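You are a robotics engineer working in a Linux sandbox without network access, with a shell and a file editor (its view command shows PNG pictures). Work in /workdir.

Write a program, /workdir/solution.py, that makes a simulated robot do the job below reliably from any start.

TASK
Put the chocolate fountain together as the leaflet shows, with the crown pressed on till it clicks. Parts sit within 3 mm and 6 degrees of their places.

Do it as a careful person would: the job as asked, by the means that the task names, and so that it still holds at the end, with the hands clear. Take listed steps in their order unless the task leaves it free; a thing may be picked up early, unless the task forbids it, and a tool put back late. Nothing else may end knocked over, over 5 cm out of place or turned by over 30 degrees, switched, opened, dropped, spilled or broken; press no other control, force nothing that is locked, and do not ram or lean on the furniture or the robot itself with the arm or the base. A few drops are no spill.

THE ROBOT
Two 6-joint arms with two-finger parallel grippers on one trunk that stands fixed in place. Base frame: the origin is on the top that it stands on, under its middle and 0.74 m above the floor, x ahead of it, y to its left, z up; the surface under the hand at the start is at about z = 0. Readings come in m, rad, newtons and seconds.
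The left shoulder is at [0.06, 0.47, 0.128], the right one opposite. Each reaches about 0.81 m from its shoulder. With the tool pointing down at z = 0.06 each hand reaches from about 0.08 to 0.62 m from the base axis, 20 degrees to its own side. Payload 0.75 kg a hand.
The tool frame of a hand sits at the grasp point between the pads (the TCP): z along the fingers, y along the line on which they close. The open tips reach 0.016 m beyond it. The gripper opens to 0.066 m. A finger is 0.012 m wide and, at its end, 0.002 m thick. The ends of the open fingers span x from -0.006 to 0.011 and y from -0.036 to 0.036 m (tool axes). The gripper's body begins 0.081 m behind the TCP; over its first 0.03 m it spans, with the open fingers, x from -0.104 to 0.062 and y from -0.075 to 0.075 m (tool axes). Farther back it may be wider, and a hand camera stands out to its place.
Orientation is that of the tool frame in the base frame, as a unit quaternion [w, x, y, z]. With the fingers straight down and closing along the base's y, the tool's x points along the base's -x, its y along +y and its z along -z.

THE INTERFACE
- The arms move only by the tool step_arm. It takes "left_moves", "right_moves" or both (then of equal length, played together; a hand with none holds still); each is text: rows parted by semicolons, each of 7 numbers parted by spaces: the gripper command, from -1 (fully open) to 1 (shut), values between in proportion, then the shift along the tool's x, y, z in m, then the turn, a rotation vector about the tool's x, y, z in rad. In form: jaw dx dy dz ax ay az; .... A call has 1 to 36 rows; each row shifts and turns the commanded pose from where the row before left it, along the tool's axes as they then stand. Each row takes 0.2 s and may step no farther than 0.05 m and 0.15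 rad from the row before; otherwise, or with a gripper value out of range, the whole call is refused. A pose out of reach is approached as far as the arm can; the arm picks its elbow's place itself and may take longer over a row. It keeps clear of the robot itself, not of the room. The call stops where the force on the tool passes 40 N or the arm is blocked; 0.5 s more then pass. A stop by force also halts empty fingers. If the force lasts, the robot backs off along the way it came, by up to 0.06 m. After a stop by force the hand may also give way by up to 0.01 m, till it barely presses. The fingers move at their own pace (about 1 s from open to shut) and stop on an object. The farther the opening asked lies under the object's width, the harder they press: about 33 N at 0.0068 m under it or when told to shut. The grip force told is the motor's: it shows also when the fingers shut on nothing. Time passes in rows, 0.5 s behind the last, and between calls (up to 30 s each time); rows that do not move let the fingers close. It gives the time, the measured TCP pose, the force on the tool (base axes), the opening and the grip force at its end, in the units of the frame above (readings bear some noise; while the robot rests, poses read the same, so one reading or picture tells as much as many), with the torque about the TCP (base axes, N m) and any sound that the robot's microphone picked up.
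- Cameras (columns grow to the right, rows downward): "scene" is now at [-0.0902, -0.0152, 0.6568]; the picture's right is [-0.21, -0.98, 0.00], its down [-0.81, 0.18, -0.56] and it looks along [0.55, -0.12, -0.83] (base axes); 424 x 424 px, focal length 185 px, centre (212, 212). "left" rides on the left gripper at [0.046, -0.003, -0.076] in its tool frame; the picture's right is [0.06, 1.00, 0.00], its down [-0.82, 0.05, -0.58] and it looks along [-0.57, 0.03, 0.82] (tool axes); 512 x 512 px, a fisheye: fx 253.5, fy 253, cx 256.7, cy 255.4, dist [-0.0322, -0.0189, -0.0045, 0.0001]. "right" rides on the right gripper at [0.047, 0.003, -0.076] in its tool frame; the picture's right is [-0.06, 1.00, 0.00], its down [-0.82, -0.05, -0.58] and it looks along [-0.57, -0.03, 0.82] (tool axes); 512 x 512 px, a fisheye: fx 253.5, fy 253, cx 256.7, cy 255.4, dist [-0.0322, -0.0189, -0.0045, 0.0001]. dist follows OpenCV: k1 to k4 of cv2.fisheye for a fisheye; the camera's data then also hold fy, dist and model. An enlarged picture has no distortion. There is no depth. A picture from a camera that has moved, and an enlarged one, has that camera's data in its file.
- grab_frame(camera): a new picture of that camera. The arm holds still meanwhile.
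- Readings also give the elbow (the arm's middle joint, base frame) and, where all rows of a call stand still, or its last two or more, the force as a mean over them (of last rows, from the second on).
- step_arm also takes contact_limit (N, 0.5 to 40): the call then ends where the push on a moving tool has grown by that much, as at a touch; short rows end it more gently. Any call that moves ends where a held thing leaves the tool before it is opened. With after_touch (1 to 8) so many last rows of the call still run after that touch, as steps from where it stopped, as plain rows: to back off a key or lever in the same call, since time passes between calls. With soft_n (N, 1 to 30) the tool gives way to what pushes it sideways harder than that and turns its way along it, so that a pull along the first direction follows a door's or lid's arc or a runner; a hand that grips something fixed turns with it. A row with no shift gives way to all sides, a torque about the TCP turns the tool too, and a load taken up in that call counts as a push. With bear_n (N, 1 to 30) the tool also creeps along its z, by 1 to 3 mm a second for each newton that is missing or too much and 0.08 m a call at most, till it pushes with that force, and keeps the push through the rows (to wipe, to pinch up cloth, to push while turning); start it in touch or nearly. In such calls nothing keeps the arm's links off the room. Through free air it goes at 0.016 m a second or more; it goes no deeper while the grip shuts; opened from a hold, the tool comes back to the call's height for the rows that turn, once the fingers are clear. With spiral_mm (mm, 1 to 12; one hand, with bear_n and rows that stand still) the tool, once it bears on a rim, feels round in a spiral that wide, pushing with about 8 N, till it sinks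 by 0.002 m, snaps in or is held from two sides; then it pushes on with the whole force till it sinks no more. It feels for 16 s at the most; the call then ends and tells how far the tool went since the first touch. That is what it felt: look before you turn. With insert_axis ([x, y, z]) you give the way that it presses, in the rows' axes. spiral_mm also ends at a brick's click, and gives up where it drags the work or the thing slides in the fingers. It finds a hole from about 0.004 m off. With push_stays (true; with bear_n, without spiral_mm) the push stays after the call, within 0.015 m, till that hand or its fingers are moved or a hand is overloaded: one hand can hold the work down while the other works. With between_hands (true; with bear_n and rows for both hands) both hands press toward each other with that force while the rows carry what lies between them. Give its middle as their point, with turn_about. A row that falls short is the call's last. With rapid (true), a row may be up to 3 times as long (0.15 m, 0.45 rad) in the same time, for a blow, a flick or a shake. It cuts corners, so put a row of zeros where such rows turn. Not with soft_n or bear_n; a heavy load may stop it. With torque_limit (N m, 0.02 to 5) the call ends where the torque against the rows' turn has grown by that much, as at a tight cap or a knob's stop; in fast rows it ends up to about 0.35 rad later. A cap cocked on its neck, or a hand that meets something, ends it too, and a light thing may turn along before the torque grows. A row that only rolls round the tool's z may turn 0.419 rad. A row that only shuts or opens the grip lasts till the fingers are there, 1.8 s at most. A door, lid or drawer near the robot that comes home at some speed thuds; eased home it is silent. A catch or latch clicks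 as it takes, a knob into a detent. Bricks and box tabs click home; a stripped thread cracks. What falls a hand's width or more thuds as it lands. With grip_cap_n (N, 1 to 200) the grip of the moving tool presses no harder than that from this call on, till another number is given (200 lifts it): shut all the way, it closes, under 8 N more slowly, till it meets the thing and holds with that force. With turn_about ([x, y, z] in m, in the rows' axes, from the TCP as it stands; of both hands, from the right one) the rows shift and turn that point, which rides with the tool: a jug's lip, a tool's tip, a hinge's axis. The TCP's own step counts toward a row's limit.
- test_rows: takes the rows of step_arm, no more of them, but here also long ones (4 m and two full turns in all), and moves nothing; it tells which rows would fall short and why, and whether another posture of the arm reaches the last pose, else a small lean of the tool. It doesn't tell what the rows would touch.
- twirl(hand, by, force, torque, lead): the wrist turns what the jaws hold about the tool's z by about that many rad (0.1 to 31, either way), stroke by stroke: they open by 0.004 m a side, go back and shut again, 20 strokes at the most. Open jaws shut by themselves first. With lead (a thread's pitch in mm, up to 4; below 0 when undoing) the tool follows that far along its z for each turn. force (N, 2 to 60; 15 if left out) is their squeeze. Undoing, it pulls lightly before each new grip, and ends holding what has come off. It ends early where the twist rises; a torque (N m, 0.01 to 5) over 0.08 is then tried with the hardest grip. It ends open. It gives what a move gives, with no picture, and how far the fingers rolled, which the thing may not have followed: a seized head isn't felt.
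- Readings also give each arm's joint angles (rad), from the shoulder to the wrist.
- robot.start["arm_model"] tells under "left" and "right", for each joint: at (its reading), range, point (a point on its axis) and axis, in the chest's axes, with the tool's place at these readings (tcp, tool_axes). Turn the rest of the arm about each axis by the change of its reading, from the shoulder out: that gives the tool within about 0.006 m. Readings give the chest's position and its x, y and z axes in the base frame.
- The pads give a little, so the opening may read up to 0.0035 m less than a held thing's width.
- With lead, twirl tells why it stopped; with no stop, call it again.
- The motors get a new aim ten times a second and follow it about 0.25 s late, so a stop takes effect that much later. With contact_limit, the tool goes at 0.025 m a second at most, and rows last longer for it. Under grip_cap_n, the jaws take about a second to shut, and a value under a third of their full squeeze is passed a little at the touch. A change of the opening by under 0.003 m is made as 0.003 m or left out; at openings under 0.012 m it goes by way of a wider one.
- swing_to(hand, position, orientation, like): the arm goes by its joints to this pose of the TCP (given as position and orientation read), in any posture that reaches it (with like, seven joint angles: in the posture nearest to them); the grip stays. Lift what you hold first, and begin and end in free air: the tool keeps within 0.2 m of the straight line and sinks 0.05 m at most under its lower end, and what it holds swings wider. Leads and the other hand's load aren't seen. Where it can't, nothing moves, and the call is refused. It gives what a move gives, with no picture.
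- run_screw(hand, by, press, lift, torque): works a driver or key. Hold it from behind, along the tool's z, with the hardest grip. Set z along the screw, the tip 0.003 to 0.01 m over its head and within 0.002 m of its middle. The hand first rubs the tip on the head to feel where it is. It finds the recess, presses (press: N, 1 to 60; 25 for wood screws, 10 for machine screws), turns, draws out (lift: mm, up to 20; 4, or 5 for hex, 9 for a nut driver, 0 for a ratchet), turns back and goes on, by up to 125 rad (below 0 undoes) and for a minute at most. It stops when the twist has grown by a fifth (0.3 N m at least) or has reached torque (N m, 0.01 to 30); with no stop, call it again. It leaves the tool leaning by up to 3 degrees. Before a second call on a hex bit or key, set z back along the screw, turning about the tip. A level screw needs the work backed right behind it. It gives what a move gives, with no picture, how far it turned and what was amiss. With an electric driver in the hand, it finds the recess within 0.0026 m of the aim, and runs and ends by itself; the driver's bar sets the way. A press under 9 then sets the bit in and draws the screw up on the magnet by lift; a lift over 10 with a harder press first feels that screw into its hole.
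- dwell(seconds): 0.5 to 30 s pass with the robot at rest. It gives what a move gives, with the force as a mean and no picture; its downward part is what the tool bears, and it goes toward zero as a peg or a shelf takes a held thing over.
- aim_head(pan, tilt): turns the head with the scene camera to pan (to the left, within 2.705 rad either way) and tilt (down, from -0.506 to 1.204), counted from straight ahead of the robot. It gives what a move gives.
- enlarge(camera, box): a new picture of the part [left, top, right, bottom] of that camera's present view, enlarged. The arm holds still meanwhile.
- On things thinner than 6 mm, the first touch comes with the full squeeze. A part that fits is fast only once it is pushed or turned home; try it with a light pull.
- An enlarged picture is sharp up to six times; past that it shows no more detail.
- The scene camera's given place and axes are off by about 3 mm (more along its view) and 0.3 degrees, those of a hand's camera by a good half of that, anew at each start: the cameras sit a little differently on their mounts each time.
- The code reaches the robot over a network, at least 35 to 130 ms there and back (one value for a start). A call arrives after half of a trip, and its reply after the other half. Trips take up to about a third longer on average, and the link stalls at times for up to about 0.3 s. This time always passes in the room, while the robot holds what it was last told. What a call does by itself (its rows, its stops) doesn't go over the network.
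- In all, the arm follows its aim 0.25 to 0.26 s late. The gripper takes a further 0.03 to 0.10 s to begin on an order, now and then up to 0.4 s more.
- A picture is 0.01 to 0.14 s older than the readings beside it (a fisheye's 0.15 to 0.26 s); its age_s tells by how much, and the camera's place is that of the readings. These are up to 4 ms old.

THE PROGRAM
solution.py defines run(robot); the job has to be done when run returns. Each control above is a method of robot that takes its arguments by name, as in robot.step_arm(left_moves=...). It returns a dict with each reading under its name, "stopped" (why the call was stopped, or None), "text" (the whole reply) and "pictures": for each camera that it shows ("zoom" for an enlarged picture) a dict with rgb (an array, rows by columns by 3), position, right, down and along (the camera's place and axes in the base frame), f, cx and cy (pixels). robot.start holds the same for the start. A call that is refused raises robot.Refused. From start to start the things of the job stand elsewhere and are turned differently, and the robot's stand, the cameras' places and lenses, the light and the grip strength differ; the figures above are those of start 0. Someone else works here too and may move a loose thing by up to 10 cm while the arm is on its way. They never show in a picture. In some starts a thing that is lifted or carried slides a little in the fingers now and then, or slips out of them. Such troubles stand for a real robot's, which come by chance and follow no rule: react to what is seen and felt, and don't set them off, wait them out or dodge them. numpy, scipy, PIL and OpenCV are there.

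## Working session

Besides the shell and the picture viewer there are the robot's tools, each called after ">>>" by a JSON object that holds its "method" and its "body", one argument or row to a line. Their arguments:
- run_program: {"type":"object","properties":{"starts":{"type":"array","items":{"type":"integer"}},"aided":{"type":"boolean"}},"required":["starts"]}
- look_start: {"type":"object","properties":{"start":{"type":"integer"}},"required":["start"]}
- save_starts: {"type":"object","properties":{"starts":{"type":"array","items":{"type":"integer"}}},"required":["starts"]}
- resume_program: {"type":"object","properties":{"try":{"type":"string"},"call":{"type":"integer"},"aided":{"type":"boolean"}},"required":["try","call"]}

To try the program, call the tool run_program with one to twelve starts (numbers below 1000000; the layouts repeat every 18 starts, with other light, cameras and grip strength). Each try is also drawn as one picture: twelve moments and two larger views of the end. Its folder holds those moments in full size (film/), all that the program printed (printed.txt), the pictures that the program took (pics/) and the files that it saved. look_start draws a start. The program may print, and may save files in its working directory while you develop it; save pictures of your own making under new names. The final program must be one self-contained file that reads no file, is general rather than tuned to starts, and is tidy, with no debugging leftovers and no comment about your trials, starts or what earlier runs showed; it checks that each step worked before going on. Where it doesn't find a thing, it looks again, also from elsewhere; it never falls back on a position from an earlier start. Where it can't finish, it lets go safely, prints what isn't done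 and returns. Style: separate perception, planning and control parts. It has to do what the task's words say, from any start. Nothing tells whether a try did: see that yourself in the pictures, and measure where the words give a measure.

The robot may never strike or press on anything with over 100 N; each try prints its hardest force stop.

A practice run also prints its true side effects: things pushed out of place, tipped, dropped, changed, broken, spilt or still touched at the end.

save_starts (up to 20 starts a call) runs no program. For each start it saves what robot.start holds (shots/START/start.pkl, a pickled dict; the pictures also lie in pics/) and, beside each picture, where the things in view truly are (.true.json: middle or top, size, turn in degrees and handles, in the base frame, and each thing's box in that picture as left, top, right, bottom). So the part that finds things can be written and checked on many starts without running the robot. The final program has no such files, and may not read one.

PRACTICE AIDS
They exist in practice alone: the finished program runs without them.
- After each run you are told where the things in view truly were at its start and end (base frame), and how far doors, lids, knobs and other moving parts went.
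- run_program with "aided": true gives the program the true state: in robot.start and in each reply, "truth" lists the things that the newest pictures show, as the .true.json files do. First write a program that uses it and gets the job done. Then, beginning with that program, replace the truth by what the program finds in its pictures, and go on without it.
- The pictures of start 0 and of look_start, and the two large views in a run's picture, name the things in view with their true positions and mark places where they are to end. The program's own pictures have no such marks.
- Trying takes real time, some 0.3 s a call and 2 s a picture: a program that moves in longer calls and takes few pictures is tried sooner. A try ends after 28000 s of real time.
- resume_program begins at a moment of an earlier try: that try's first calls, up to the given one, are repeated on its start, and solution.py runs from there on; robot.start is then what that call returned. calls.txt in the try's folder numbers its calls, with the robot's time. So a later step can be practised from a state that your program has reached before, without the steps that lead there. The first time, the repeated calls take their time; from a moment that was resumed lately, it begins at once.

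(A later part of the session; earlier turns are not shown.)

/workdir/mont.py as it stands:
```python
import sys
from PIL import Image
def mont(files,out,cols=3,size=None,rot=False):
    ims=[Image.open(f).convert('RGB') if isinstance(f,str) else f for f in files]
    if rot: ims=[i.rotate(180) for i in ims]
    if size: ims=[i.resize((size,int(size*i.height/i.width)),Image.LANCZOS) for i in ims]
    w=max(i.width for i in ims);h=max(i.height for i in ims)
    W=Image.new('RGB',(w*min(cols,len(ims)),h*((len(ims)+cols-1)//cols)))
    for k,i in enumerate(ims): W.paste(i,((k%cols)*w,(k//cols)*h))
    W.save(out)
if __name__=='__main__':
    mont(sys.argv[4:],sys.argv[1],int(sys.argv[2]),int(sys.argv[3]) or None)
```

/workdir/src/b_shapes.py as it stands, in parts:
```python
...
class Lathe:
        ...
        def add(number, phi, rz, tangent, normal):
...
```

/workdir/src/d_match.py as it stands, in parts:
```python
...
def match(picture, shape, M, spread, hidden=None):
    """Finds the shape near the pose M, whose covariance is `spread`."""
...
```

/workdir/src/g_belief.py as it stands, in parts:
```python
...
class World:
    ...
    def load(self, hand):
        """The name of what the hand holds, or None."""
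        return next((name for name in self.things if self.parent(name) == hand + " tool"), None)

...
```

View /workdir/runs/012_start0/film.png

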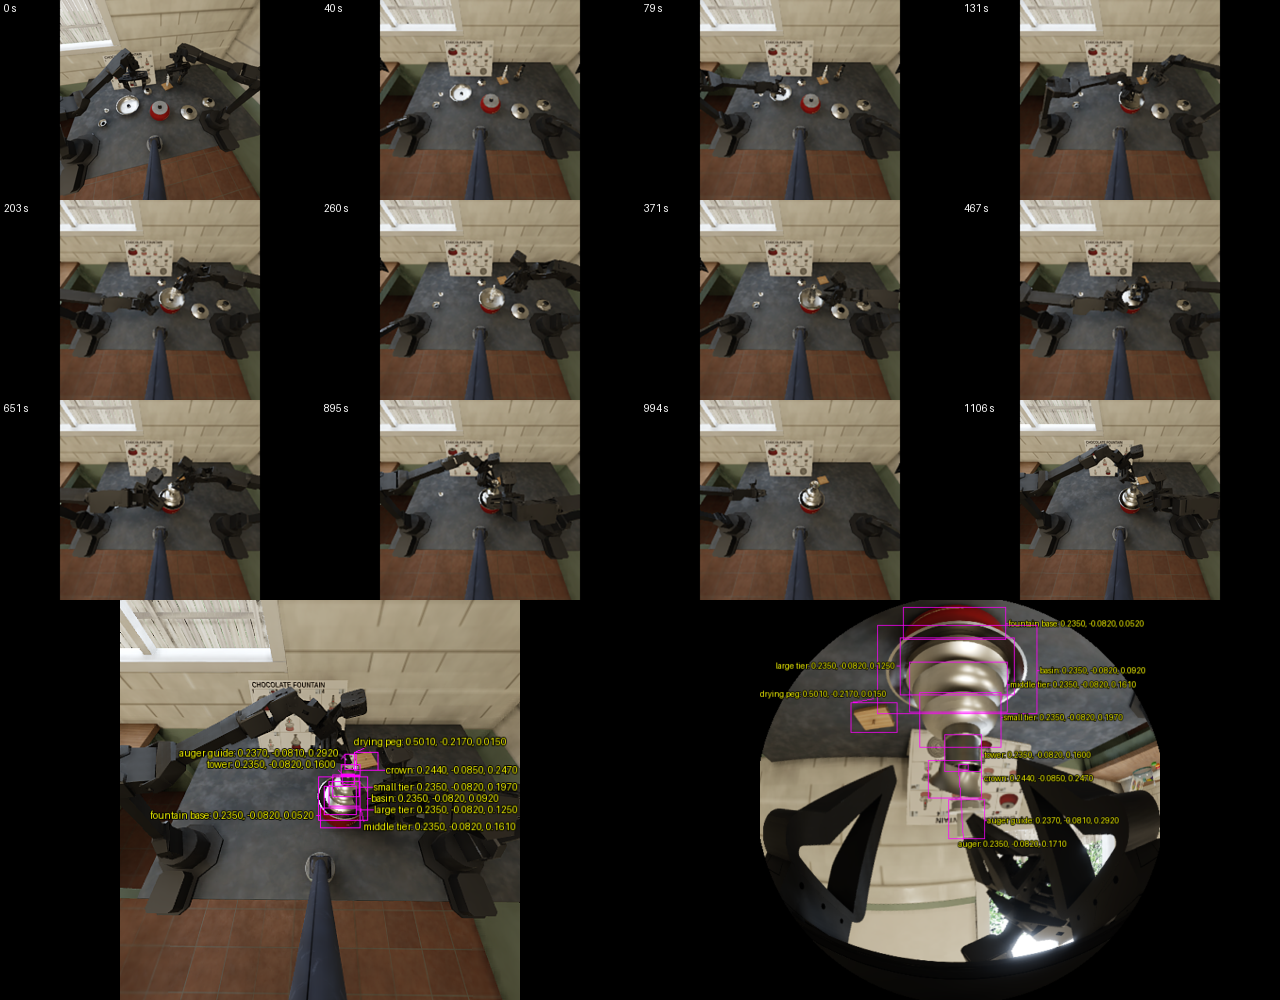

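```bash
cd /workdir; ls runs/012_start0 | head -20; ls shots/0 shots/0/pics; python - <<'E'
import json,glob
f=sorted(glob.glob('shots/0/pics/*scene*.true.json'))[0]
d=json.load(open(f))
for t in (d if isinstance(d,list) else d.get('things',d)): print(t)
E
cat dev/lib.py dev/lg.py dev/tr.py; grep -v "      fit\|    move\|    hold" runs/012_start0/trace.txt | cut -c1-170 | sed -n 1,60p
```

```text
calls.txt
film
film.png
fits.pkl
log.pkl
o_0015_scene.jpg
o_0016_scene.jpg
o_0017_scene.jpg
o_0018_scene.jpg
o_0019_scene.jpg
o_0020_scene.jpg
o_0021_scene.jpg
o_0022_scene.jpg
o_0023_scene.jpg
o_0024_scene.jpg
o_0025_scene.jpg
o_0026_scene.jpg
o_0029_left.jpg
o_0032_left.jpg
o_0034_left.jpg
shots/0:
pics
start.pkl

shots/0/pics:
000_left.json
000_left.png
000_left.true.json
000_right.json
000_right.png
000_right.true.json
000_scene.json
000_scene.png
000_scene.true.json
{'name': 'fountain base', 'centre': [0.235, -0.082, 0.052], 'size': [0.168, 0.168, 0.103], 'yaw': -52.0, 'tilt': 0, 'foot_top_z': [0.0, 0.103], 'box': [190, 214, 233, 256]}
{'name': 'basin', 'centre': [0.34, 0.171, 0.018], 'size': [0.184, 0.184, 0.035], 'yaw': 90.0, 'tilt': 0, 'foot_top_z': [0.0, 0.035], 'box': [119, 203, 167, 243]}
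{'name': 'auger', 'centre': [0.499, -0.214, 0.098], 'size': [0.026, 0.026, 0.168], 'yaw': -74.0, 'tilt': 0, 'foot_top_z': [0.014, 0.182], 'box': [225, 156, 232, 183]}
{'name': 'tower', 'centre': [0.518, -0.354, 0.083], 'size': [0.053, 0.053, 0.166], 'yaw': 179.0, 'tilt': 0, 'foot_top_z': [0.0, 0.166], 'box': [248, 149, 264, 180]}
{'name': 'large tier', 'centre': [0.178, -0.314, 0.018], 'size': [0.14, 0.14, 0.035], 'yaw': 174.0, 'tilt': 0, 'foot_top_z': [0.0, 0.035], 'box': [255, 223, 291, 256]}
{'name': 'middle tier', 'centre': [0.236, -0.524, 0.018], 'size': [0.112, 0.112, 0.035], 'yaw': 119.0, 'tilt': 0, 'foot_top_z': [0.0, 0.035], 'box': [300, 206, 328, 229]}
{'name': 'small tier', 'centre': [0.472, -0.013, 0.018], 'size': [0.086, 0.086, 0.035], 'yaw': 168.0, 'tilt': 0, 'foot_top_z': [0.0, 0.035], 'box': [177, 186, 196, 202]}
{'name': 'auger guide', 'centre': [0.33, 0.347, 0.017], 'size': [0.034, 0.032, 0.034], 'yaw': -110.0, 'tilt': 0, 'foot_top_z': [0.0, 0.034], 'box': [94, 230, 104, 239]}
{'name': 'crown', 'centre': [0.222, 0.36, 0.011], 'size': [0.056, 0.056, 0.022], 'yaw': -11.0, 'tilt': 0, 'foot_top_z': [0.0, 0.022], 'box': [81, 253, 99, 269]}
{'name': 'drying peg', 'centre': [0.499, -0.214, 0.015], 'size': [0.09, 0.09, 0.029], 'yaw': -74.0, 'tilt': 0, 'foot_top_z': [0.0, 0.029], 'box': [215, 173, 240, 193]}
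{'name': 'leaflet', 'centre': [0.656, 0.099, 0.133], 'size': [0.42, 0.193, 0.265], 'yaw': -90.0, 'tilt': 0, 'foot_top_z': [0.0, 0.265], 'box': [90, 108, 204, 191]}
import sys,os,glob,json,pickle,time
sys.path.insert(0,'/workdir')
from PIL import Image
from mont import mont
for _f in sorted(glob.glob('/workdir/src/[a-z]_*.py')): exec(compile(open(_f).read(),_f,'exec'),globals())
np.set_printoptions(precision=2,suppress=True,linewidth=200)
TN={'base':'fountain base','guide':'auger guide','block':'drying peg'}
def truths(layout):
    T={}
    for f in glob.glob(f'/workdir/shots/{layout%18}/pics/*.true.json'):
        for t in json.load(open(f))['things']: T[t['name']]=t
    return T
def true_pose(t):
    R=about_z((t['yaw']+(90 if t['name']=='leaflet' else 0))*DEG)
    return pose(np.array(t['centre'])*(1,1,0)+UP*t['foot_top_z'][0],R)
def draw(P,outlines,size=512,gamma=0.7):
    k=size/P.size[0];im=cv2.resize((255*(P.rgb/255.)**gamma).astype(np.uint8),None,fx=k,fy=k,interpolation=cv2.INTER_CUBIC)
    for o in outlines:
        if o is None or not len(o): continue
        off,w=o.snap(o.grain)
        for u,ww in zip(o.pixels,w): cv2.circle(im,tuple(np.rint(((u+0.5)*k-0.5)*8).astype(int)),7,(0,255,0) if ww>0.2 else (255,0,0),-1,cv2.LINE_AA,3)
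    return Image.fromarray(im)
def as_data(rgb,stated,focal,centre):
    return dict(rgb=rgb,position=stated[:3,3],right=stated[:3,0],down=stated[:3,1],along=stated[:3,2],f=focal[0],cx=centre[0]+.5,cy=centre[1]+.5)
import pickle,sys
L=pickle.load(open(f'/workdir/runs/{sys.argv[1]}/log.pkl','rb'))
for e in L:
    if e['n'] in map(int,sys.argv[2:]): print(e['n'],e['call'],str(e['kw'])[:200]);print(e['reply']['text'][:1100]);print()
import pickle,sys
L=pickle.load(open(f'/workdir/runs/{sys.argv[1]}/log.pkl','rb'));last=None
for e in L:
    for t in e['reply'].get('truth',[]):
        if t['name']==sys.argv[2]:
            s=(t['centre'],t['foot_top_z'],t.get('tilt'))
            if s!=last and int(sys.argv[3])<=e['n']<=int(sys.argv[4]): print(e['n'],e['call'],s,t.get('yaw'))
            last=s
[26] == fetch basin Grasp(hand='left', tips=4.5, width=36.5, tilt=0.4363323129985824, fetch=np.float64(5.934119456780721), fit=np.float64(4.1887902047863905)) t 93
[27]     jaw left 0.0585 0.058 0.0
[35]     jaw left 0 0.0362 33.1
[37] == carry basin  t 110
[40]     jaw right 0.066 0.066 0.2
[42] == insert basin  t 127
[45]   OBS basin off [ 1.39  3.36 38.06  1.91  0.74  1.49] sd [0.28 0.44 0.35 0.25 0.23 4.54]
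[50]   OBS basin off [ 0.74  0.29 48.75  0.4  -0.47  0.37] sd [0.27 0.3  0.21 0.16 0.16 2.03]
[50]   LOWER from [ 0.74  0.29 48.75  0.4  -0.47  0.37]
[52]   LOWERED basin 17.0 True [ 1.   -0.88 17.62 -0.44 -0.32  1.1 ]
[55]   OBS basin off [ 0.83 -1.43 18.27 -0.54 -0.31  1.03] sd [0.22 0.2  0.2  0.15 0.15 1.65]
[60]   OBS basin off [ 0.5  -1.26 17.93 -0.57 -0.19  1.34] sd [0.24 0.22 0.29 0.24 0.21 1.5 ]
[63]   LOWER from [-0.25  0.5  17.   -0.12  0.13  1.48]
[64]   LOWERED basin -3.0 True [-0.71 -0.07 -0.   -0.8   0.74 -4.17]
[67]   OBS basin off [ 0.21 -0.61  0.   -0.29 -0.39 -4.16] sd [0.2  0.19 0.21 0.15 0.15 1.36]
[67] == let_go basin  t 163
[69]     jaw left 0.0485 0.0481 0.0
[73] RESULT basin [-0.43 -0.38  0.61] lean 0.1 [0.074, 0.109] [0.236, -0.083, 0.092] 0
[73] == fetch auger Grasp(hand='right', tips=132, width=12, tilt=0.6981317007977318, fetch=np.float64(0.6981317007977318), fit=np.float64(1.0681229165005917)) t 171
[76]     jaw right 0.034 0.034 0.1
[85]     jaw right 0 0.0104 33.1
[87] == carry auger  t 192
[90]     jaw left 0.066 0.066 0.1
[92] == insert auger  t 205
[95]   OBS auger off [ 2.39 -1.55 44.41 -0.02 -0.3  -0.68] sd [0.3  0.19 0.24 0.16 0.2  1.57]
[96]   LOWER from [-0.95  0.12 44.64  0.1   0.07 -0.25]
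[97]   LOWERED auger 23.0 True [-2.44 -1.74 19.93 -0.14  0.04  0.33]
[100]   OBS auger off [-2.71 -2.71 19.61 -0.22  0.2   1.16] sd [0.29 0.15 0.19 0.14 0.17 1.32]
[108]   OBS auger off [ 0.57  0.39 21.54  0.75 -0.14  0.5 ] sd [0.28 0.15 0.17 0.13 0.17 1.16]
[116]   OBS auger off [-2.04 -2.15 21.06  0.23  0.03  1.27] sd [0.28 0.14 0.17 0.13 0.17 1.06]
[124]   OBS auger off [-1.06 -1.87 21.21  0.22  0.06  0.76] sd [0.27 0.14 0.17 0.13 0.17 0.98]
[132]   OBS auger off [-0.91 -1.7  21.74  0.23  0.06  1.01] sd [0.27 0.14 0.16 0.13 0.16 0.92]
[137]   LOWER from [-0.3   0.21 22.48  0.51 -0.11  1.12]
[139]   LOWERED auger -3.0 True [ 1.24  2.55  0.89  0.69 -0.07  0.6 ]
[142]   OBS auger off [-0.38  0.47  0.52 -0.01  0.46  0.92] sd [0.28 0.15 0.18 0.13 0.18 0.94]
[142] == let_go auger  t 269
[144]     jaw right 0.024 0.0245 0.0
[148] RESULT auger [-0.19  0.44  0.21] lean 0.3 [0.087, 0.255] [0.235, -0.082, 0.171] 0
[148] == fetch tower Grasp(hand='right', tips=90, width=40.8, tilt=0.8726646259971648, fetch=np.float64(4.886921905584122), fit=np.float64(0.8726646259971648)) t 280
[151]     jaw right 0.0628 0.0624 0.0
[161]     jaw right 0 0.0398 32.9
[163] == carry tower  t 306
[166]     jaw left 0.066 0.066 0.1
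[168] == insert tower  t 327
[171]   OBS tower off [ -2.39  -4.05 198.77  -0.26   0.03   0.09] sd [0.32 0.26 0.33 0.15 0.16 0.74]
[176]   OBS tower off [ -0.88   0.15 194.83  -0.02   0.24  -1.31] sd [0.29 0.24 0.29 0.14 0.14 0.74]
[176]   LOWER from [ -0.88   0.15 194.83  -0.02   0.24  -1.31]
[179]   LOWERED tower 135.0 True [ -0.38   0.63 135.42   0.1   -0.06   0.43]
[182]   OBS tower off [ -0.51   0.29 135.24   0.07  -0.04   0.48] sd [0.25 0.19 0.25 0.13 0.13 0.74]
[182]   LOWER from [ -0.51   0.29 135.24   0.07  -0.04   0.48]
[186]   LOWERED tower 60.0 True [-0.2   2.02 59.6  -0.07  0.03  0.39]
[189]   OBS tower off [-0.13  2.06 59.3   0.05  0.02  0.4 ] sd [0.23 0.15 0.18 0.12 0.14 0.74]
[191]   LOWER from [-0.01  0.74 61.29  0.15  0.05 -0.09]
[193]   LOWERED tower 18.0 True [-0.81 -0.24 16.86  0.05  0.17  0.05]
[196]   OBS tower off [-0.71 -0.45 16.73  0.    0.17 -0.07] sd [0.25 0.15 0.17 0.11 0.13 0.75]
[204]   OBS tower off [-0.39 -0.28 17.76  0.25  0.1  -0.48] sd [0.24 0.15 0.16 0.11 0.13 0.75]
[204]   LOWER from [-0.39 -0.28 17.76  0.25  0.1  -0.48]
[205]   LOWERED tower -3.0 True [-0.04  2.41  1.26  0.12 -0.4   0.54]
[208]   OBS tower off [ 0.01  1.44  0.76 -0.25 -0.34  0.57] sd [0.26 0.18 0.17 0.11 0.13 0.81]
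[208] == let_go tower  t 399
```

```bash
cd /workdir; python - <<'E'
import pickle,numpy as np,collections,re
np.set_printoptions(precision=2,suppress=True,linewidth=200)
D=collections.defaultdict(list)
for s in (0,2,5):
    for l in open(f'runs/012_start{s}/trace.txt'):
        m=re.match(r'\[(\d+)\]\s+fit (\w+) ([a-z ]+?) (LEAP)? ?(none|sup (\S+) len (\S+) share (\S+) surprise (\S+))',l)
        if m and int(m[1])>26 and not m[4]:
            D[(m[3].strip(),'scene' if m[2]=='scene' else 'hand')].append((float(m[6] or 0),float(m[7] or 0),float(m[9] or 0)))
for k,v in sorted(D.items()):
    v=np.array(v);g=v[v[:,1]>0];L=g[g[:,1]>300]
    print(k,len(v),'none',(v[:,1]==0).sum(),'sup pct',np.percentile(g[:,0],[5,25,50,90]),'long',len(L),np.percentile(L[:,0],[2,10,50]) if len(L) else '','surprise',np.percentile(g[:,2],[50,90,99]))
seen=set()
for s in (0,2,5):
    L=pickle.load(open(f'runs/012_start{s}/log.pkl','rb'))
    for e in L:
        r=e['reply']
        for k in r:
            if k not in seen: seen.add(k);print('key',k,end='; ')
        t=r['text']
        if 'out of reach' in t or r['stopped'] or 'thud' in t or 'ound' in t:
            key=re.sub(r'[-\d.]+','',t[:200])
            if key not in seen: seen.add(key);print('\n',s,e['n'],repr(t[:420]),'...',repr(t[-200:]))
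E
```

```text
('auger', 'hand') 143 none 5 sup pct [0.03 0.11 0.58 0.69] long 95 [0.03 0.07 0.64] surprise [0.8  2.53 3.39]
('auger', 'scene') 87 none 0 sup pct [0.1  0.36 0.57 0.66] long 36 [0.51 0.59 0.62] surprise [0.7 2.2 3.7]
('base', 'hand') 106 none 7 sup pct [0.22 0.32 0.41 0.55] long 50 [0.22 0.27 0.4 ] surprise [0.9  2.32 3.51]
('base', 'scene') 65 none 0 sup pct [0.17 0.38 0.54 0.72] long 44 [0.3  0.36 0.54] surprise [0.5 1.  1.9]
('basin', 'hand') 197 none 1 sup pct [0.34 0.44 0.62 0.82] long 172 [0.31 0.37 0.58] surprise [1.4  2.75 4.12]
('basin', 'scene') 134 none 1 sup pct [0.42 0.52 0.56 0.76] long 118 [0.38 0.46 0.57] surprise [1.7  3.9  4.77]
('block', 'hand') 9 none 0 sup pct [0.62 0.65 0.71 0.82] long 9 [0.61 0.63 0.71] surprise [0.9 1.2 1.2]
('crown', 'hand') 83 none 5 sup pct [0.05 0.1  0.35 0.6 ] long 78 [0.05 0.06 0.35] surprise [1.3  3.73 4.82]
('crown', 'scene') 39 none 3 sup pct [0.13 0.13 0.17 0.23] long 36 [0.1  0.13 0.17] surprise [0.65 1.95 2.29]
('guide', 'hand') 33 none 1 sup pct [0.52 0.55 0.64 0.67] long 32 [0.51 0.52 0.64] surprise [0.9  2.54 3.48]
('guide', 'scene') 21 none 0 sup pct [0.38 0.48 0.68 0.72] long 20 [0.33 0.38 0.69] surprise [0.8  2.2  2.56]
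('large tier', 'hand') 61 none 0 sup pct [0.52 0.6  0.65 0.79] long 49 [0.35 0.56 0.65] surprise [0.9  2.1  3.34]
('large tier', 'scene') 67 none 1 sup pct [0.08 0.11 0.23 0.62] long 26 [0.15 0.42 0.55] surprise [0.2  1.85 3.6 ]
('middle tier', 'hand') 37 none 0 sup pct [0.42 0.57 0.59 0.68] long 34 [0.4  0.57 0.59] surprise [1.2  2.18 3.63]
('middle tier', 'scene') 55 none 0 sup pct [0.12 0.16 0.25 0.55] long 16 [0.32 0.43 0.48] surprise [0.3  1.46 2.78]
('small tier', 'hand') 87 none 4 sup pct [0.18 0.54 0.61 0.66] long 71 [0.11 0.26 0.61] surprise [1.1  2.78 3.98]
('small tier', 'scene') 48 none 0 sup pct [0.19 0.21 0.28 0.58] long 48 [0.07 0.2  0.28] surprise [0.4  1.13 2.34]
('tower', 'hand') 192 none 2 sup pct [0.17 0.53 0.61 0.72] long 143 [0.17 0.5  0.64] surprise [0.8  2.   3.32]
('tower', 'scene') 91 none 0 sup pct [0.11 0.24 0.49 0.67] long 50 [0.17 0.45 0.62] surprise [0.3  1.7  3.15]
key stopped; key text; key time_s; key left_position; key left_orientation; key left_ft_force; key left_torque; key left_finger_gap; key left_grip_force; key left_joint angles; key left_elbow; key right_position; key right_orientation; key right_ft_force; key right_torque; key right_finger_gap; key right_grip_force; key right_joint angles; key right_elbow; key chest position; key chest axes; key head pan, tilt; key truth; key left joints allow a turn about the tool's z of; key right joints allow a turn about the tool's z of; key taken; key 4.00 times; it has an f, cx and cy of its own; key 7.06 times; it has an f, cx and cy of its own; key 3.89 times; it has an f, cx and cy of its own; key left_mean force; key right_mean force; key 0.47 times; it has an f, cx and cy of its own; key 0.97 times; it has an f, cx and cy of its own; key 0.89 times; it has an f, cx and cy of its own;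 key 0.83 times; it has an f, cx and cy of its own; key 1.99 times; it has an f, cx and cy of its own; key 1.16 times; it has an f, cx and cy of its own; key 4.04 times; it has an f, cx and cy of its own; key 1.15 times; it has an f, cx and cy of its own; key 4.08 times; it has an f, cx and cy of its own; key 1.17 times; it has an f, cx and cy of its own; key 4.12 times; it has an f, cx and cy of its own; key 1.09 times; it has an f, cx and cy of its own; key 4.02 times; it has an f, cx and cy of its own; key 2.56 times; it has an f, cx and cy of its own; key 3.53 times; it has an f, cx and cy of its own; key 3.99 times; it has an f, cx and cy of its own; key 3.97 times; it has an f, cx and cy of its own; key 3.92 times; it has an f, cx and cy of its own; key 1.81 times; it has an f, cx and cy of its own; key 2.08 times; it has an f, cx and cy of its own; key 1.96 times; it has an f, cx and cy of its own; key 2.31 times; it has an f, cx and cy of its own; key 3.13 times; it has an f, cx and cy of its own; key 3.83 times; it has an f, cx and cy of its own; key 4.01 times; it has an f, cx and cy of its own; key 3.96 times; it has an f, cx and cy of its own; key 1.25 times; it has an f, cx and cy of its own; key 1.97 times; it has an f, cx and cy of its own; key 1.18 times; it has an f, cx and cy of its own; key 1.13 times; it has an f, cx and cy of its own; key 1.10 times; it has an f, cx and cy of its own; key 6.62 times; it has an f, cx and cy of its own; key 1.30 times; it has an f, cx and cy of its own; key 1.40 times; it has an f, cx and cy of its own; key 6.73 times; it has an f, cx and cy of its own; key 1.50 times; it has an f, cx and cy of its own; key 1.33 times; it has an f, cx and cy of its own; key 2.53 times; it has an f, cx and cy of its own; key 2.42 times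; it has an f, cx and cy of its own; key 1.44 times; it has an f, cx and cy of its own; key 2.36 times; it has an f, cx and cy of its own; key 1.31 times; it has an f, cx and cy of its own; key 2.27 times; it has an f, cx and cy of its own; key 0.71 times; it has an f, cx and cy of its own; key 2.13 times; it has an f, cx and cy of its own; key 1.69 times; it has an f, cx and cy of its own; key 1.14 times; it has an f, cx and cy of its own; key 1.07 times; it has an f, cx and cy of its own; key 6.84 times; it has an f, cx and cy of its own; key 2.71 times; it has an f, cx and cy of its own; key 1.42 times; it has an f, cx and cy of its own; key 3.01 times; it has an f, cx and cy of its own; key 1.37 times; it has an f, cx and cy of its own; key 3.33 times; it has an f, cx and cy of its own; key 1.35 times; it has an f, cx and cy of its own; key 3.31 times; it has an f, cx and cy of its own; key 1.36 times; it has an f, cx and cy of its own; key 3.22 times; it has an f, cx and cy of its own; key 1.29 times; it has an f, cx and cy of its own; key 3.00 times; it has an f, cx and cy of its own; key 1.82 times; it has an f, cx and cy of its own; key 3.60 times; it has an f, cx and cy of its own; key 2.62 times; it has an f, cx and cy of its own; key 1.57 times; it has an f, cx and cy of its own; key 1.04 times; it has an f, cx and cy of its own; key 3.21 times; it has an f, cx and cy of its own; key 3.63 times; it has an f, cx and cy of its own; key 1.32 times; it has an f, cx and cy of its own; key 3.51 times; it has an f, cx and cy of its own; key 1.38 times; it has an f, cx and cy of its own; key 3.56 times; it has an f, cx and cy of its own; key 1.39 times; it has an f, cx and cy of its own; key 3.55 times; it has an f, cx and cy of its own; key 1.26 times; it has an f, cx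 and cy of its own; key 2.64 times; it has an f, cx and cy of its own; key 4.71 times; it has an f, cx and cy of its own; key 3.65 times; it has an f, cx and cy of its own; key 3.27 times; it has an f, cx and cy of its own; key left hand out of reach, approached as far as the arm can; 
 0 418 "time_s: 711.4\nleft_position: [0.2115, 0.351, 0.0332]\nleft_orientation: [0.286, -0.229, 0.927, 0.079]\nleft_ft_force: [-0.7, -1.5, 3.2]\nleft_torque: [0.14, 0.05, 0.01]\nleft_finger_gap: 0.066\nleft_grip_force: 0.0\nleft_joint angles: [1.276, -0.206, 0.0, 2.681, -0.74, 0.96, 2.286]\nleft_elbow: [0.059, 0.4729, 0.434]\nleft hand out of reach, approached as far as the arm can: row 6 (row 6: the arm would meet the robot's body;" ... "1, 0.3989]\nleft joints allow a turn about the tool's z of: [2.269, 0.0]\nchest position: [0.0, 0.0, 0.128]\nchest axes: [[1.0, 0.0, 0.0], [0.0, 1.0, 0.0], [0.0, 0.0, 1.0]]\nhead pan, tilt: [0.002, 1.052]"

 0 419 "time_s: 712.2\nleft_position: [0.2115, 0.3511, 0.0332]\nleft_orientation: [0.286, -0.229, 0.927, 0.079]\nleft_ft_force: [-1.1, -1.2, 3.8]\nleft_torque: [0.13, 0.05, 0.03]\nleft_finger_gap: 0.066\nleft_grip_force: 0.1\nleft_joint angles: [1.276, -0.206, 0.0, 2.683, -0.74, 0.96, 2.286]\nleft_elbow: [0.059, 0.4729, 0.434]\nleft hand out of reach, approached as far as the arm can: row 1 (row 1: the arm would meet the robot's body" ... "1, 0.3989]\nleft joints allow a turn about the tool's z of: [2.269, 0.0]\nchest position: [0.0, 0.0, 0.128]\nchest axes: [[1.0, 0.0, 0.0], [0.0, 1.0, 0.0], [0.0, 0.0, 1.0]]\nhead pan, tilt: [0.002, 1.052]"

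 0 422 "time_s: 714.5\nleft_position: [0.2114, 0.3515, 0.033]\nleft_orientation: [0.286, -0.229, 0.927, 0.08]\nleft_ft_force: [-0.9, -1.6, 3.7]\nleft_torque: [0.09, 0.06, 0.03]\nleft_finger_gap: 0.066\nleft_grip_force: 0.1\nleft_joint angles: [1.276, -0.206, 0.0, 2.683, -0.74, 0.96, 2.286]\nleft_elbow: [0.059, 0.4729, 0.434]\nleft hand out of reach, approached as far as the arm can: row 1 (row 1: the arm would meet the robot's body; " ... "1, 0.3989]\nleft joints allow a turn about the tool's z of: [2.269, 0.0]\nchest position: [0.0, 0.0, 0.128]\nchest axes: [[1.0, 0.0, 0.0], [0.0, 1.0, 0.0], [0.0, 0.0, 1.0]]\nhead pan, tilt: [0.002, 1.052]"
key 1.56 times; it has an f, cx and cy of its own; key 1.53 times; it has an f, cx and cy of its own; key 3.16 times; it has an f, cx and cy of its own; key 1.89 times; it has an f, cx and cy of its own; key 3.15 times; it has an f, cx and cy of its own; key 1.85 times; it has an f, cx and cy of its own; key 3.28 times; it has an f, cx and cy of its own; key 1.91 times; it has an f, cx and cy of its own; key 1.90 times; it has an f, cx and cy of its own; key 3.30 times; it has an f, cx and cy of its own; key 3.32 times; it has an f, cx and cy of its own; key 1.74 times; it has an f, cx and cy of its own; key 1.92 times; it has an f, cx and cy of its own; key 3.36 times; it has an f, cx and cy of its own; key 3.37 times; it has an f, cx and cy of its own; key 1.76 times; it has an f, cx and cy of its own; key 3.34 times; it has an f, cx and cy of its own; key 1.95 times; it has an f, cx and cy of its own; key 1.94 times; it has an f, cx and cy of its own; key 3.38 times; it has an f, cx and cy of its own; key 3.40 times; it has an f, cx and cy of its own; key 1.79 times; it has an f, cx and cy of its own; key 3.90 times; it has an f,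 cx and cy of its own; key 5.96 times; it has an f, cx and cy of its own; key 5.98 times; it has an f, cx and cy of its own; key 5.36 times; it has an f, cx and cy of its own; key 4.25 times; it has an f, cx and cy of its own; key 3.52 times; it has an f, cx and cy of its own; key 2.11 times; it has an f, cx and cy of its own; key 3.69 times; it has an f, cx and cy of its own; key 2.16 times; it has an f, cx and cy of its own; key 3.44 times; it has an f, cx and cy of its own; key 2.21 times; it has an f, cx and cy of its own; key 2.03 times; it has an f, cx and cy of its own; key 3.39 times; it has an f, cx and cy of its own; key 3.45 times; it has an f, cx and cy of its own; key 3.41 times; it has an f, cx and cy of its own; key 3.42 times; it has an f, cx and cy of its own; key 2.26 times; it has an f, cx and cy of its own; key 2.18 times; it has an f, cx and cy of its own; key 2.25 times; it has an f, cx and cy of its own; key 2.04 times; it has an f, cx and cy of its own; key 7.07 times; it has an f, cx and cy of its own; key 3.85 times; it has an f, cx and cy of its own; key 0.98 times; it has an f, cx and cy of its own; key 0.90 times; it has an f, cx and cy of its own; key 0.84 times; it has an f, cx and cy of its own; key 1.88 times; it has an f, cx and cy of its own; key 1.11 times; it has an f, cx and cy of its own; key 3.67 times; it has an f, cx and cy of its own; key 1.20 times; it has an f, cx and cy of its own; key 3.82 times; it has an f, cx and cy of its own; key 3.73 times; it has an f, cx and cy of its own; key 1.19 times; it has an f, cx and cy of its own; key 3.76 times; it has an f, cx and cy of its own; key 3.70 times; it has an f, cx and cy of its own; key 3.61 times; it has an f, cx and cy of its own; key 3.49 times; it has an f, cx and cy of its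 own; key 3.91 times; it has an f, cx and cy of its own; key 3.95 times; it has an f, cx and cy of its own; key 3.94 times; it has an f, cx and cy of its own; key 3.88 times; it has an f, cx and cy of its own; key 2.07 times; it has an f, cx and cy of its own; key 1.27 times; it has an f, cx and cy of its own; key 0.94 times; it has an f, cx and cy of its own; key 3.18 times; it has an f, cx and cy of its own; key 4.05 times; it has an f, cx and cy of its own; key 0.63 times; it has an f, cx and cy of its own; key stopped in row 5 (right hand); key 3.19 times; it has an f, cx and cy of its own; key 0.96 times; it has an f, cx and cy of its own; key 0.93 times; it has an f, cx and cy of its own; key 1.51 times; it has an f, cx and cy of its own; key 1.21 times; it has an f, cx and cy of its own; key 3.25 times; it has an f, cx and cy of its own; key 6.33 times; it has an f, cx and cy of its own; key 4.06 times; it has an f, cx and cy of its own; key 3.98 times; it has an f, cx and cy of its own; key 1.84 times; it has an f, cx and cy of its own; key 3.26 times; it has an f, cx and cy of its own; key 4.03 times; it has an f, cx and cy of its own; key 4.09 times; it has an f, cx and cy of its own; key 2.06 times; it has an f, cx and cy of its own; key 1.22 times; it has an f, cx and cy of its own; key 5.89 times; it has an f, cx and cy of its own; key 0.72 times; it has an f, cx and cy of its own; key 1.47 times; it has an f, cx and cy of its own; key 6.14 times; it has an f, cx and cy of its own; key 1.28 times; it has an f, cx and cy of its own; key 2.48 times; it has an f, cx and cy of its own; key 1.43 times; it has an f, cx and cy of its own; key 2.30 times; it has an f, cx and cy of its own; key 2.32 times; it has an f, cx and cy of its own; key 1.41 times; it has an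 f, cx and cy of its own; 
```

```bash
cd /workdir; grep -n "fit scene crown\|fit scene small\|== " runs/012_start0/trace.txt | cut -c1-120 | awk -F'[][]' '$2>=400' | awk 'NR%4==1' | head -40
```

```text
908:[404]       fit scene small tier  sup 0.33 len 555 share 0.37 surprise 1.4 scale 2.4 [ 0.18  0.07  0.22  0.23 -0.05 
960:[431] == carry crown  t 823
998:[446]       fit scene crown  sup 0.17 len 380 share 0.28 surprise 0.8 scale 2.6 [ 0.03 -0.06 -0.14 -0.02 -0.01  0.  
1045:[460]       fit scene crown  sup 0.26 len 550 share 0.41 surprise 1.9 scale 2.6 [ 0.58  0.22 -0.57  0.04 -0.03  0.0
1087:[475]       fit scene crown  sup 0.22 len 490 share 0.37 surprise 0.4 scale 2.6 [ 0.08  0.07 -0.03  0.02  0.   -0. 
1128:[489]       fit scene crown  sup 0.19 len 545 share 0.41 surprise 0.6 scale 2.6 [ 0.15  0.14 -0.04  0.02  0.   -0. 
1167:[501]       fit scene crown  sup 0.18 len 550 share 0.41 surprise 1.2 scale 2.6 [ 0.39  0.28 -0.17  0.02 -0.03 -0.0
1212:[518]       fit scene crown  none 
1250:[530]       fit scene crown  sup 0.18 len 555 share 0.42 surprise 0.6 scale 2.6 [ 0.03  0.09  0.05  0.02 -0.02 -0. 
1290:[546]       fit scene crown  sup 0.14 len 560 share 0.42 surprise 1.3 scale 2.6 [ 0.45  0.23 -0.28  0.01 -0.01 -0.0
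1331:[558]       fit scene crown  none 
1364:[567]       fit scene crown  sup 0.23 len 615 share 0.46 surprise 2.0 scale 2.6 [ 0.68  0.33 -0.34  0.04  0.06 -0.0
1402:[583]       fit scene crown  sup 0.21 len 605 share 0.45 surprise 1.9 scale 2.6 [ 0.6   0.23 -0.37  0.02  0.05 -0.0
1442:[598]       fit scene crown  sup 0.27 len 550 share 0.42 surprise 1.8 scale 2.6 [ 0.66  0.36 -0.32  0.01  0.04  0. 
1472:[605] == fetch guide Grasp(hand='left', tips=19, width=17.8, tilt=0.6108652381980153, fetch=np.float64(0.1745329251
1513:[636]       fit scene small tier  sup 0.07 len 815 share 0.66 surprise 0.1 scale 2.4 [-0.  0. -0. -0.  0.  0.]
1563:[652]       fit scene small tier  sup 0.35 len 860 share 0.67 surprise 0.6 scale 2.4 [-0.   -0.02 -0.03 -0.01 -0.  
1607:[663]       fit scene small tier  sup 0.34 len 885 share 0.67 surprise 0.5 scale 2.4 [-0.   -0.01 -0.03 -0.01 -0.  
1649:[673]       fit scene small tier  sup 0.35 len 865 share 0.67 surprise 0.6 scale 2.4 [-0.   -0.01 -0.03 -0.01 -0.  
1691:[681]       fit scene small tier  sup 0.36 len 885 share 0.67 surprise 0.6 scale 2.4 [-0.   -0.01 -0.03 -0.   -0.  
1734:[690]       fit scene small tier  sup 0.36 len 895 share 0.67 surprise 0.6 scale 2.4 [-0.02  0.   -0.01 -0.    0.  
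1773:[698]       fit scene small tier  sup 0.35 len 865 share 0.67 surprise 0.6 scale 2.4 [-0.   -0.01 -0.03 -0.   -0.  
```

```bash
cd /workdir; ls runs/012_start0/o_04[4-6]* | tr '\n' ' '; python mont.py pics/m.png 3 520 runs/012_start0/o_0445*.jpg runs/012_start0/o_0446*.jpg runs/012_start0/o_0447*.jpg runs/012_start0/o_0597*.jpg runs/012_start0/o_0598*.jpg runs/012_start0/o_0599*.jpg
```

```text
runs/012_start0/o_0445_left.jpg runs/012_start0/o_0446_scene.jpg runs/012_start0/o_0447_right.jpg runs/012_start0/o_0452_left.jpg runs/012_start0/o_0453_scene.jpg runs/012_start0/o_0454_right.jpg runs/012_start0/o_0459_left.jpg runs/012_start0/o_0460_scene.jpg runs/012_start0/o_0461_right.jpg runs/012_start0/o_0467_left.jpg runs/012_start0/o_0468_scene.jpg runs/012_start0/o_0469_right.jpg 
```

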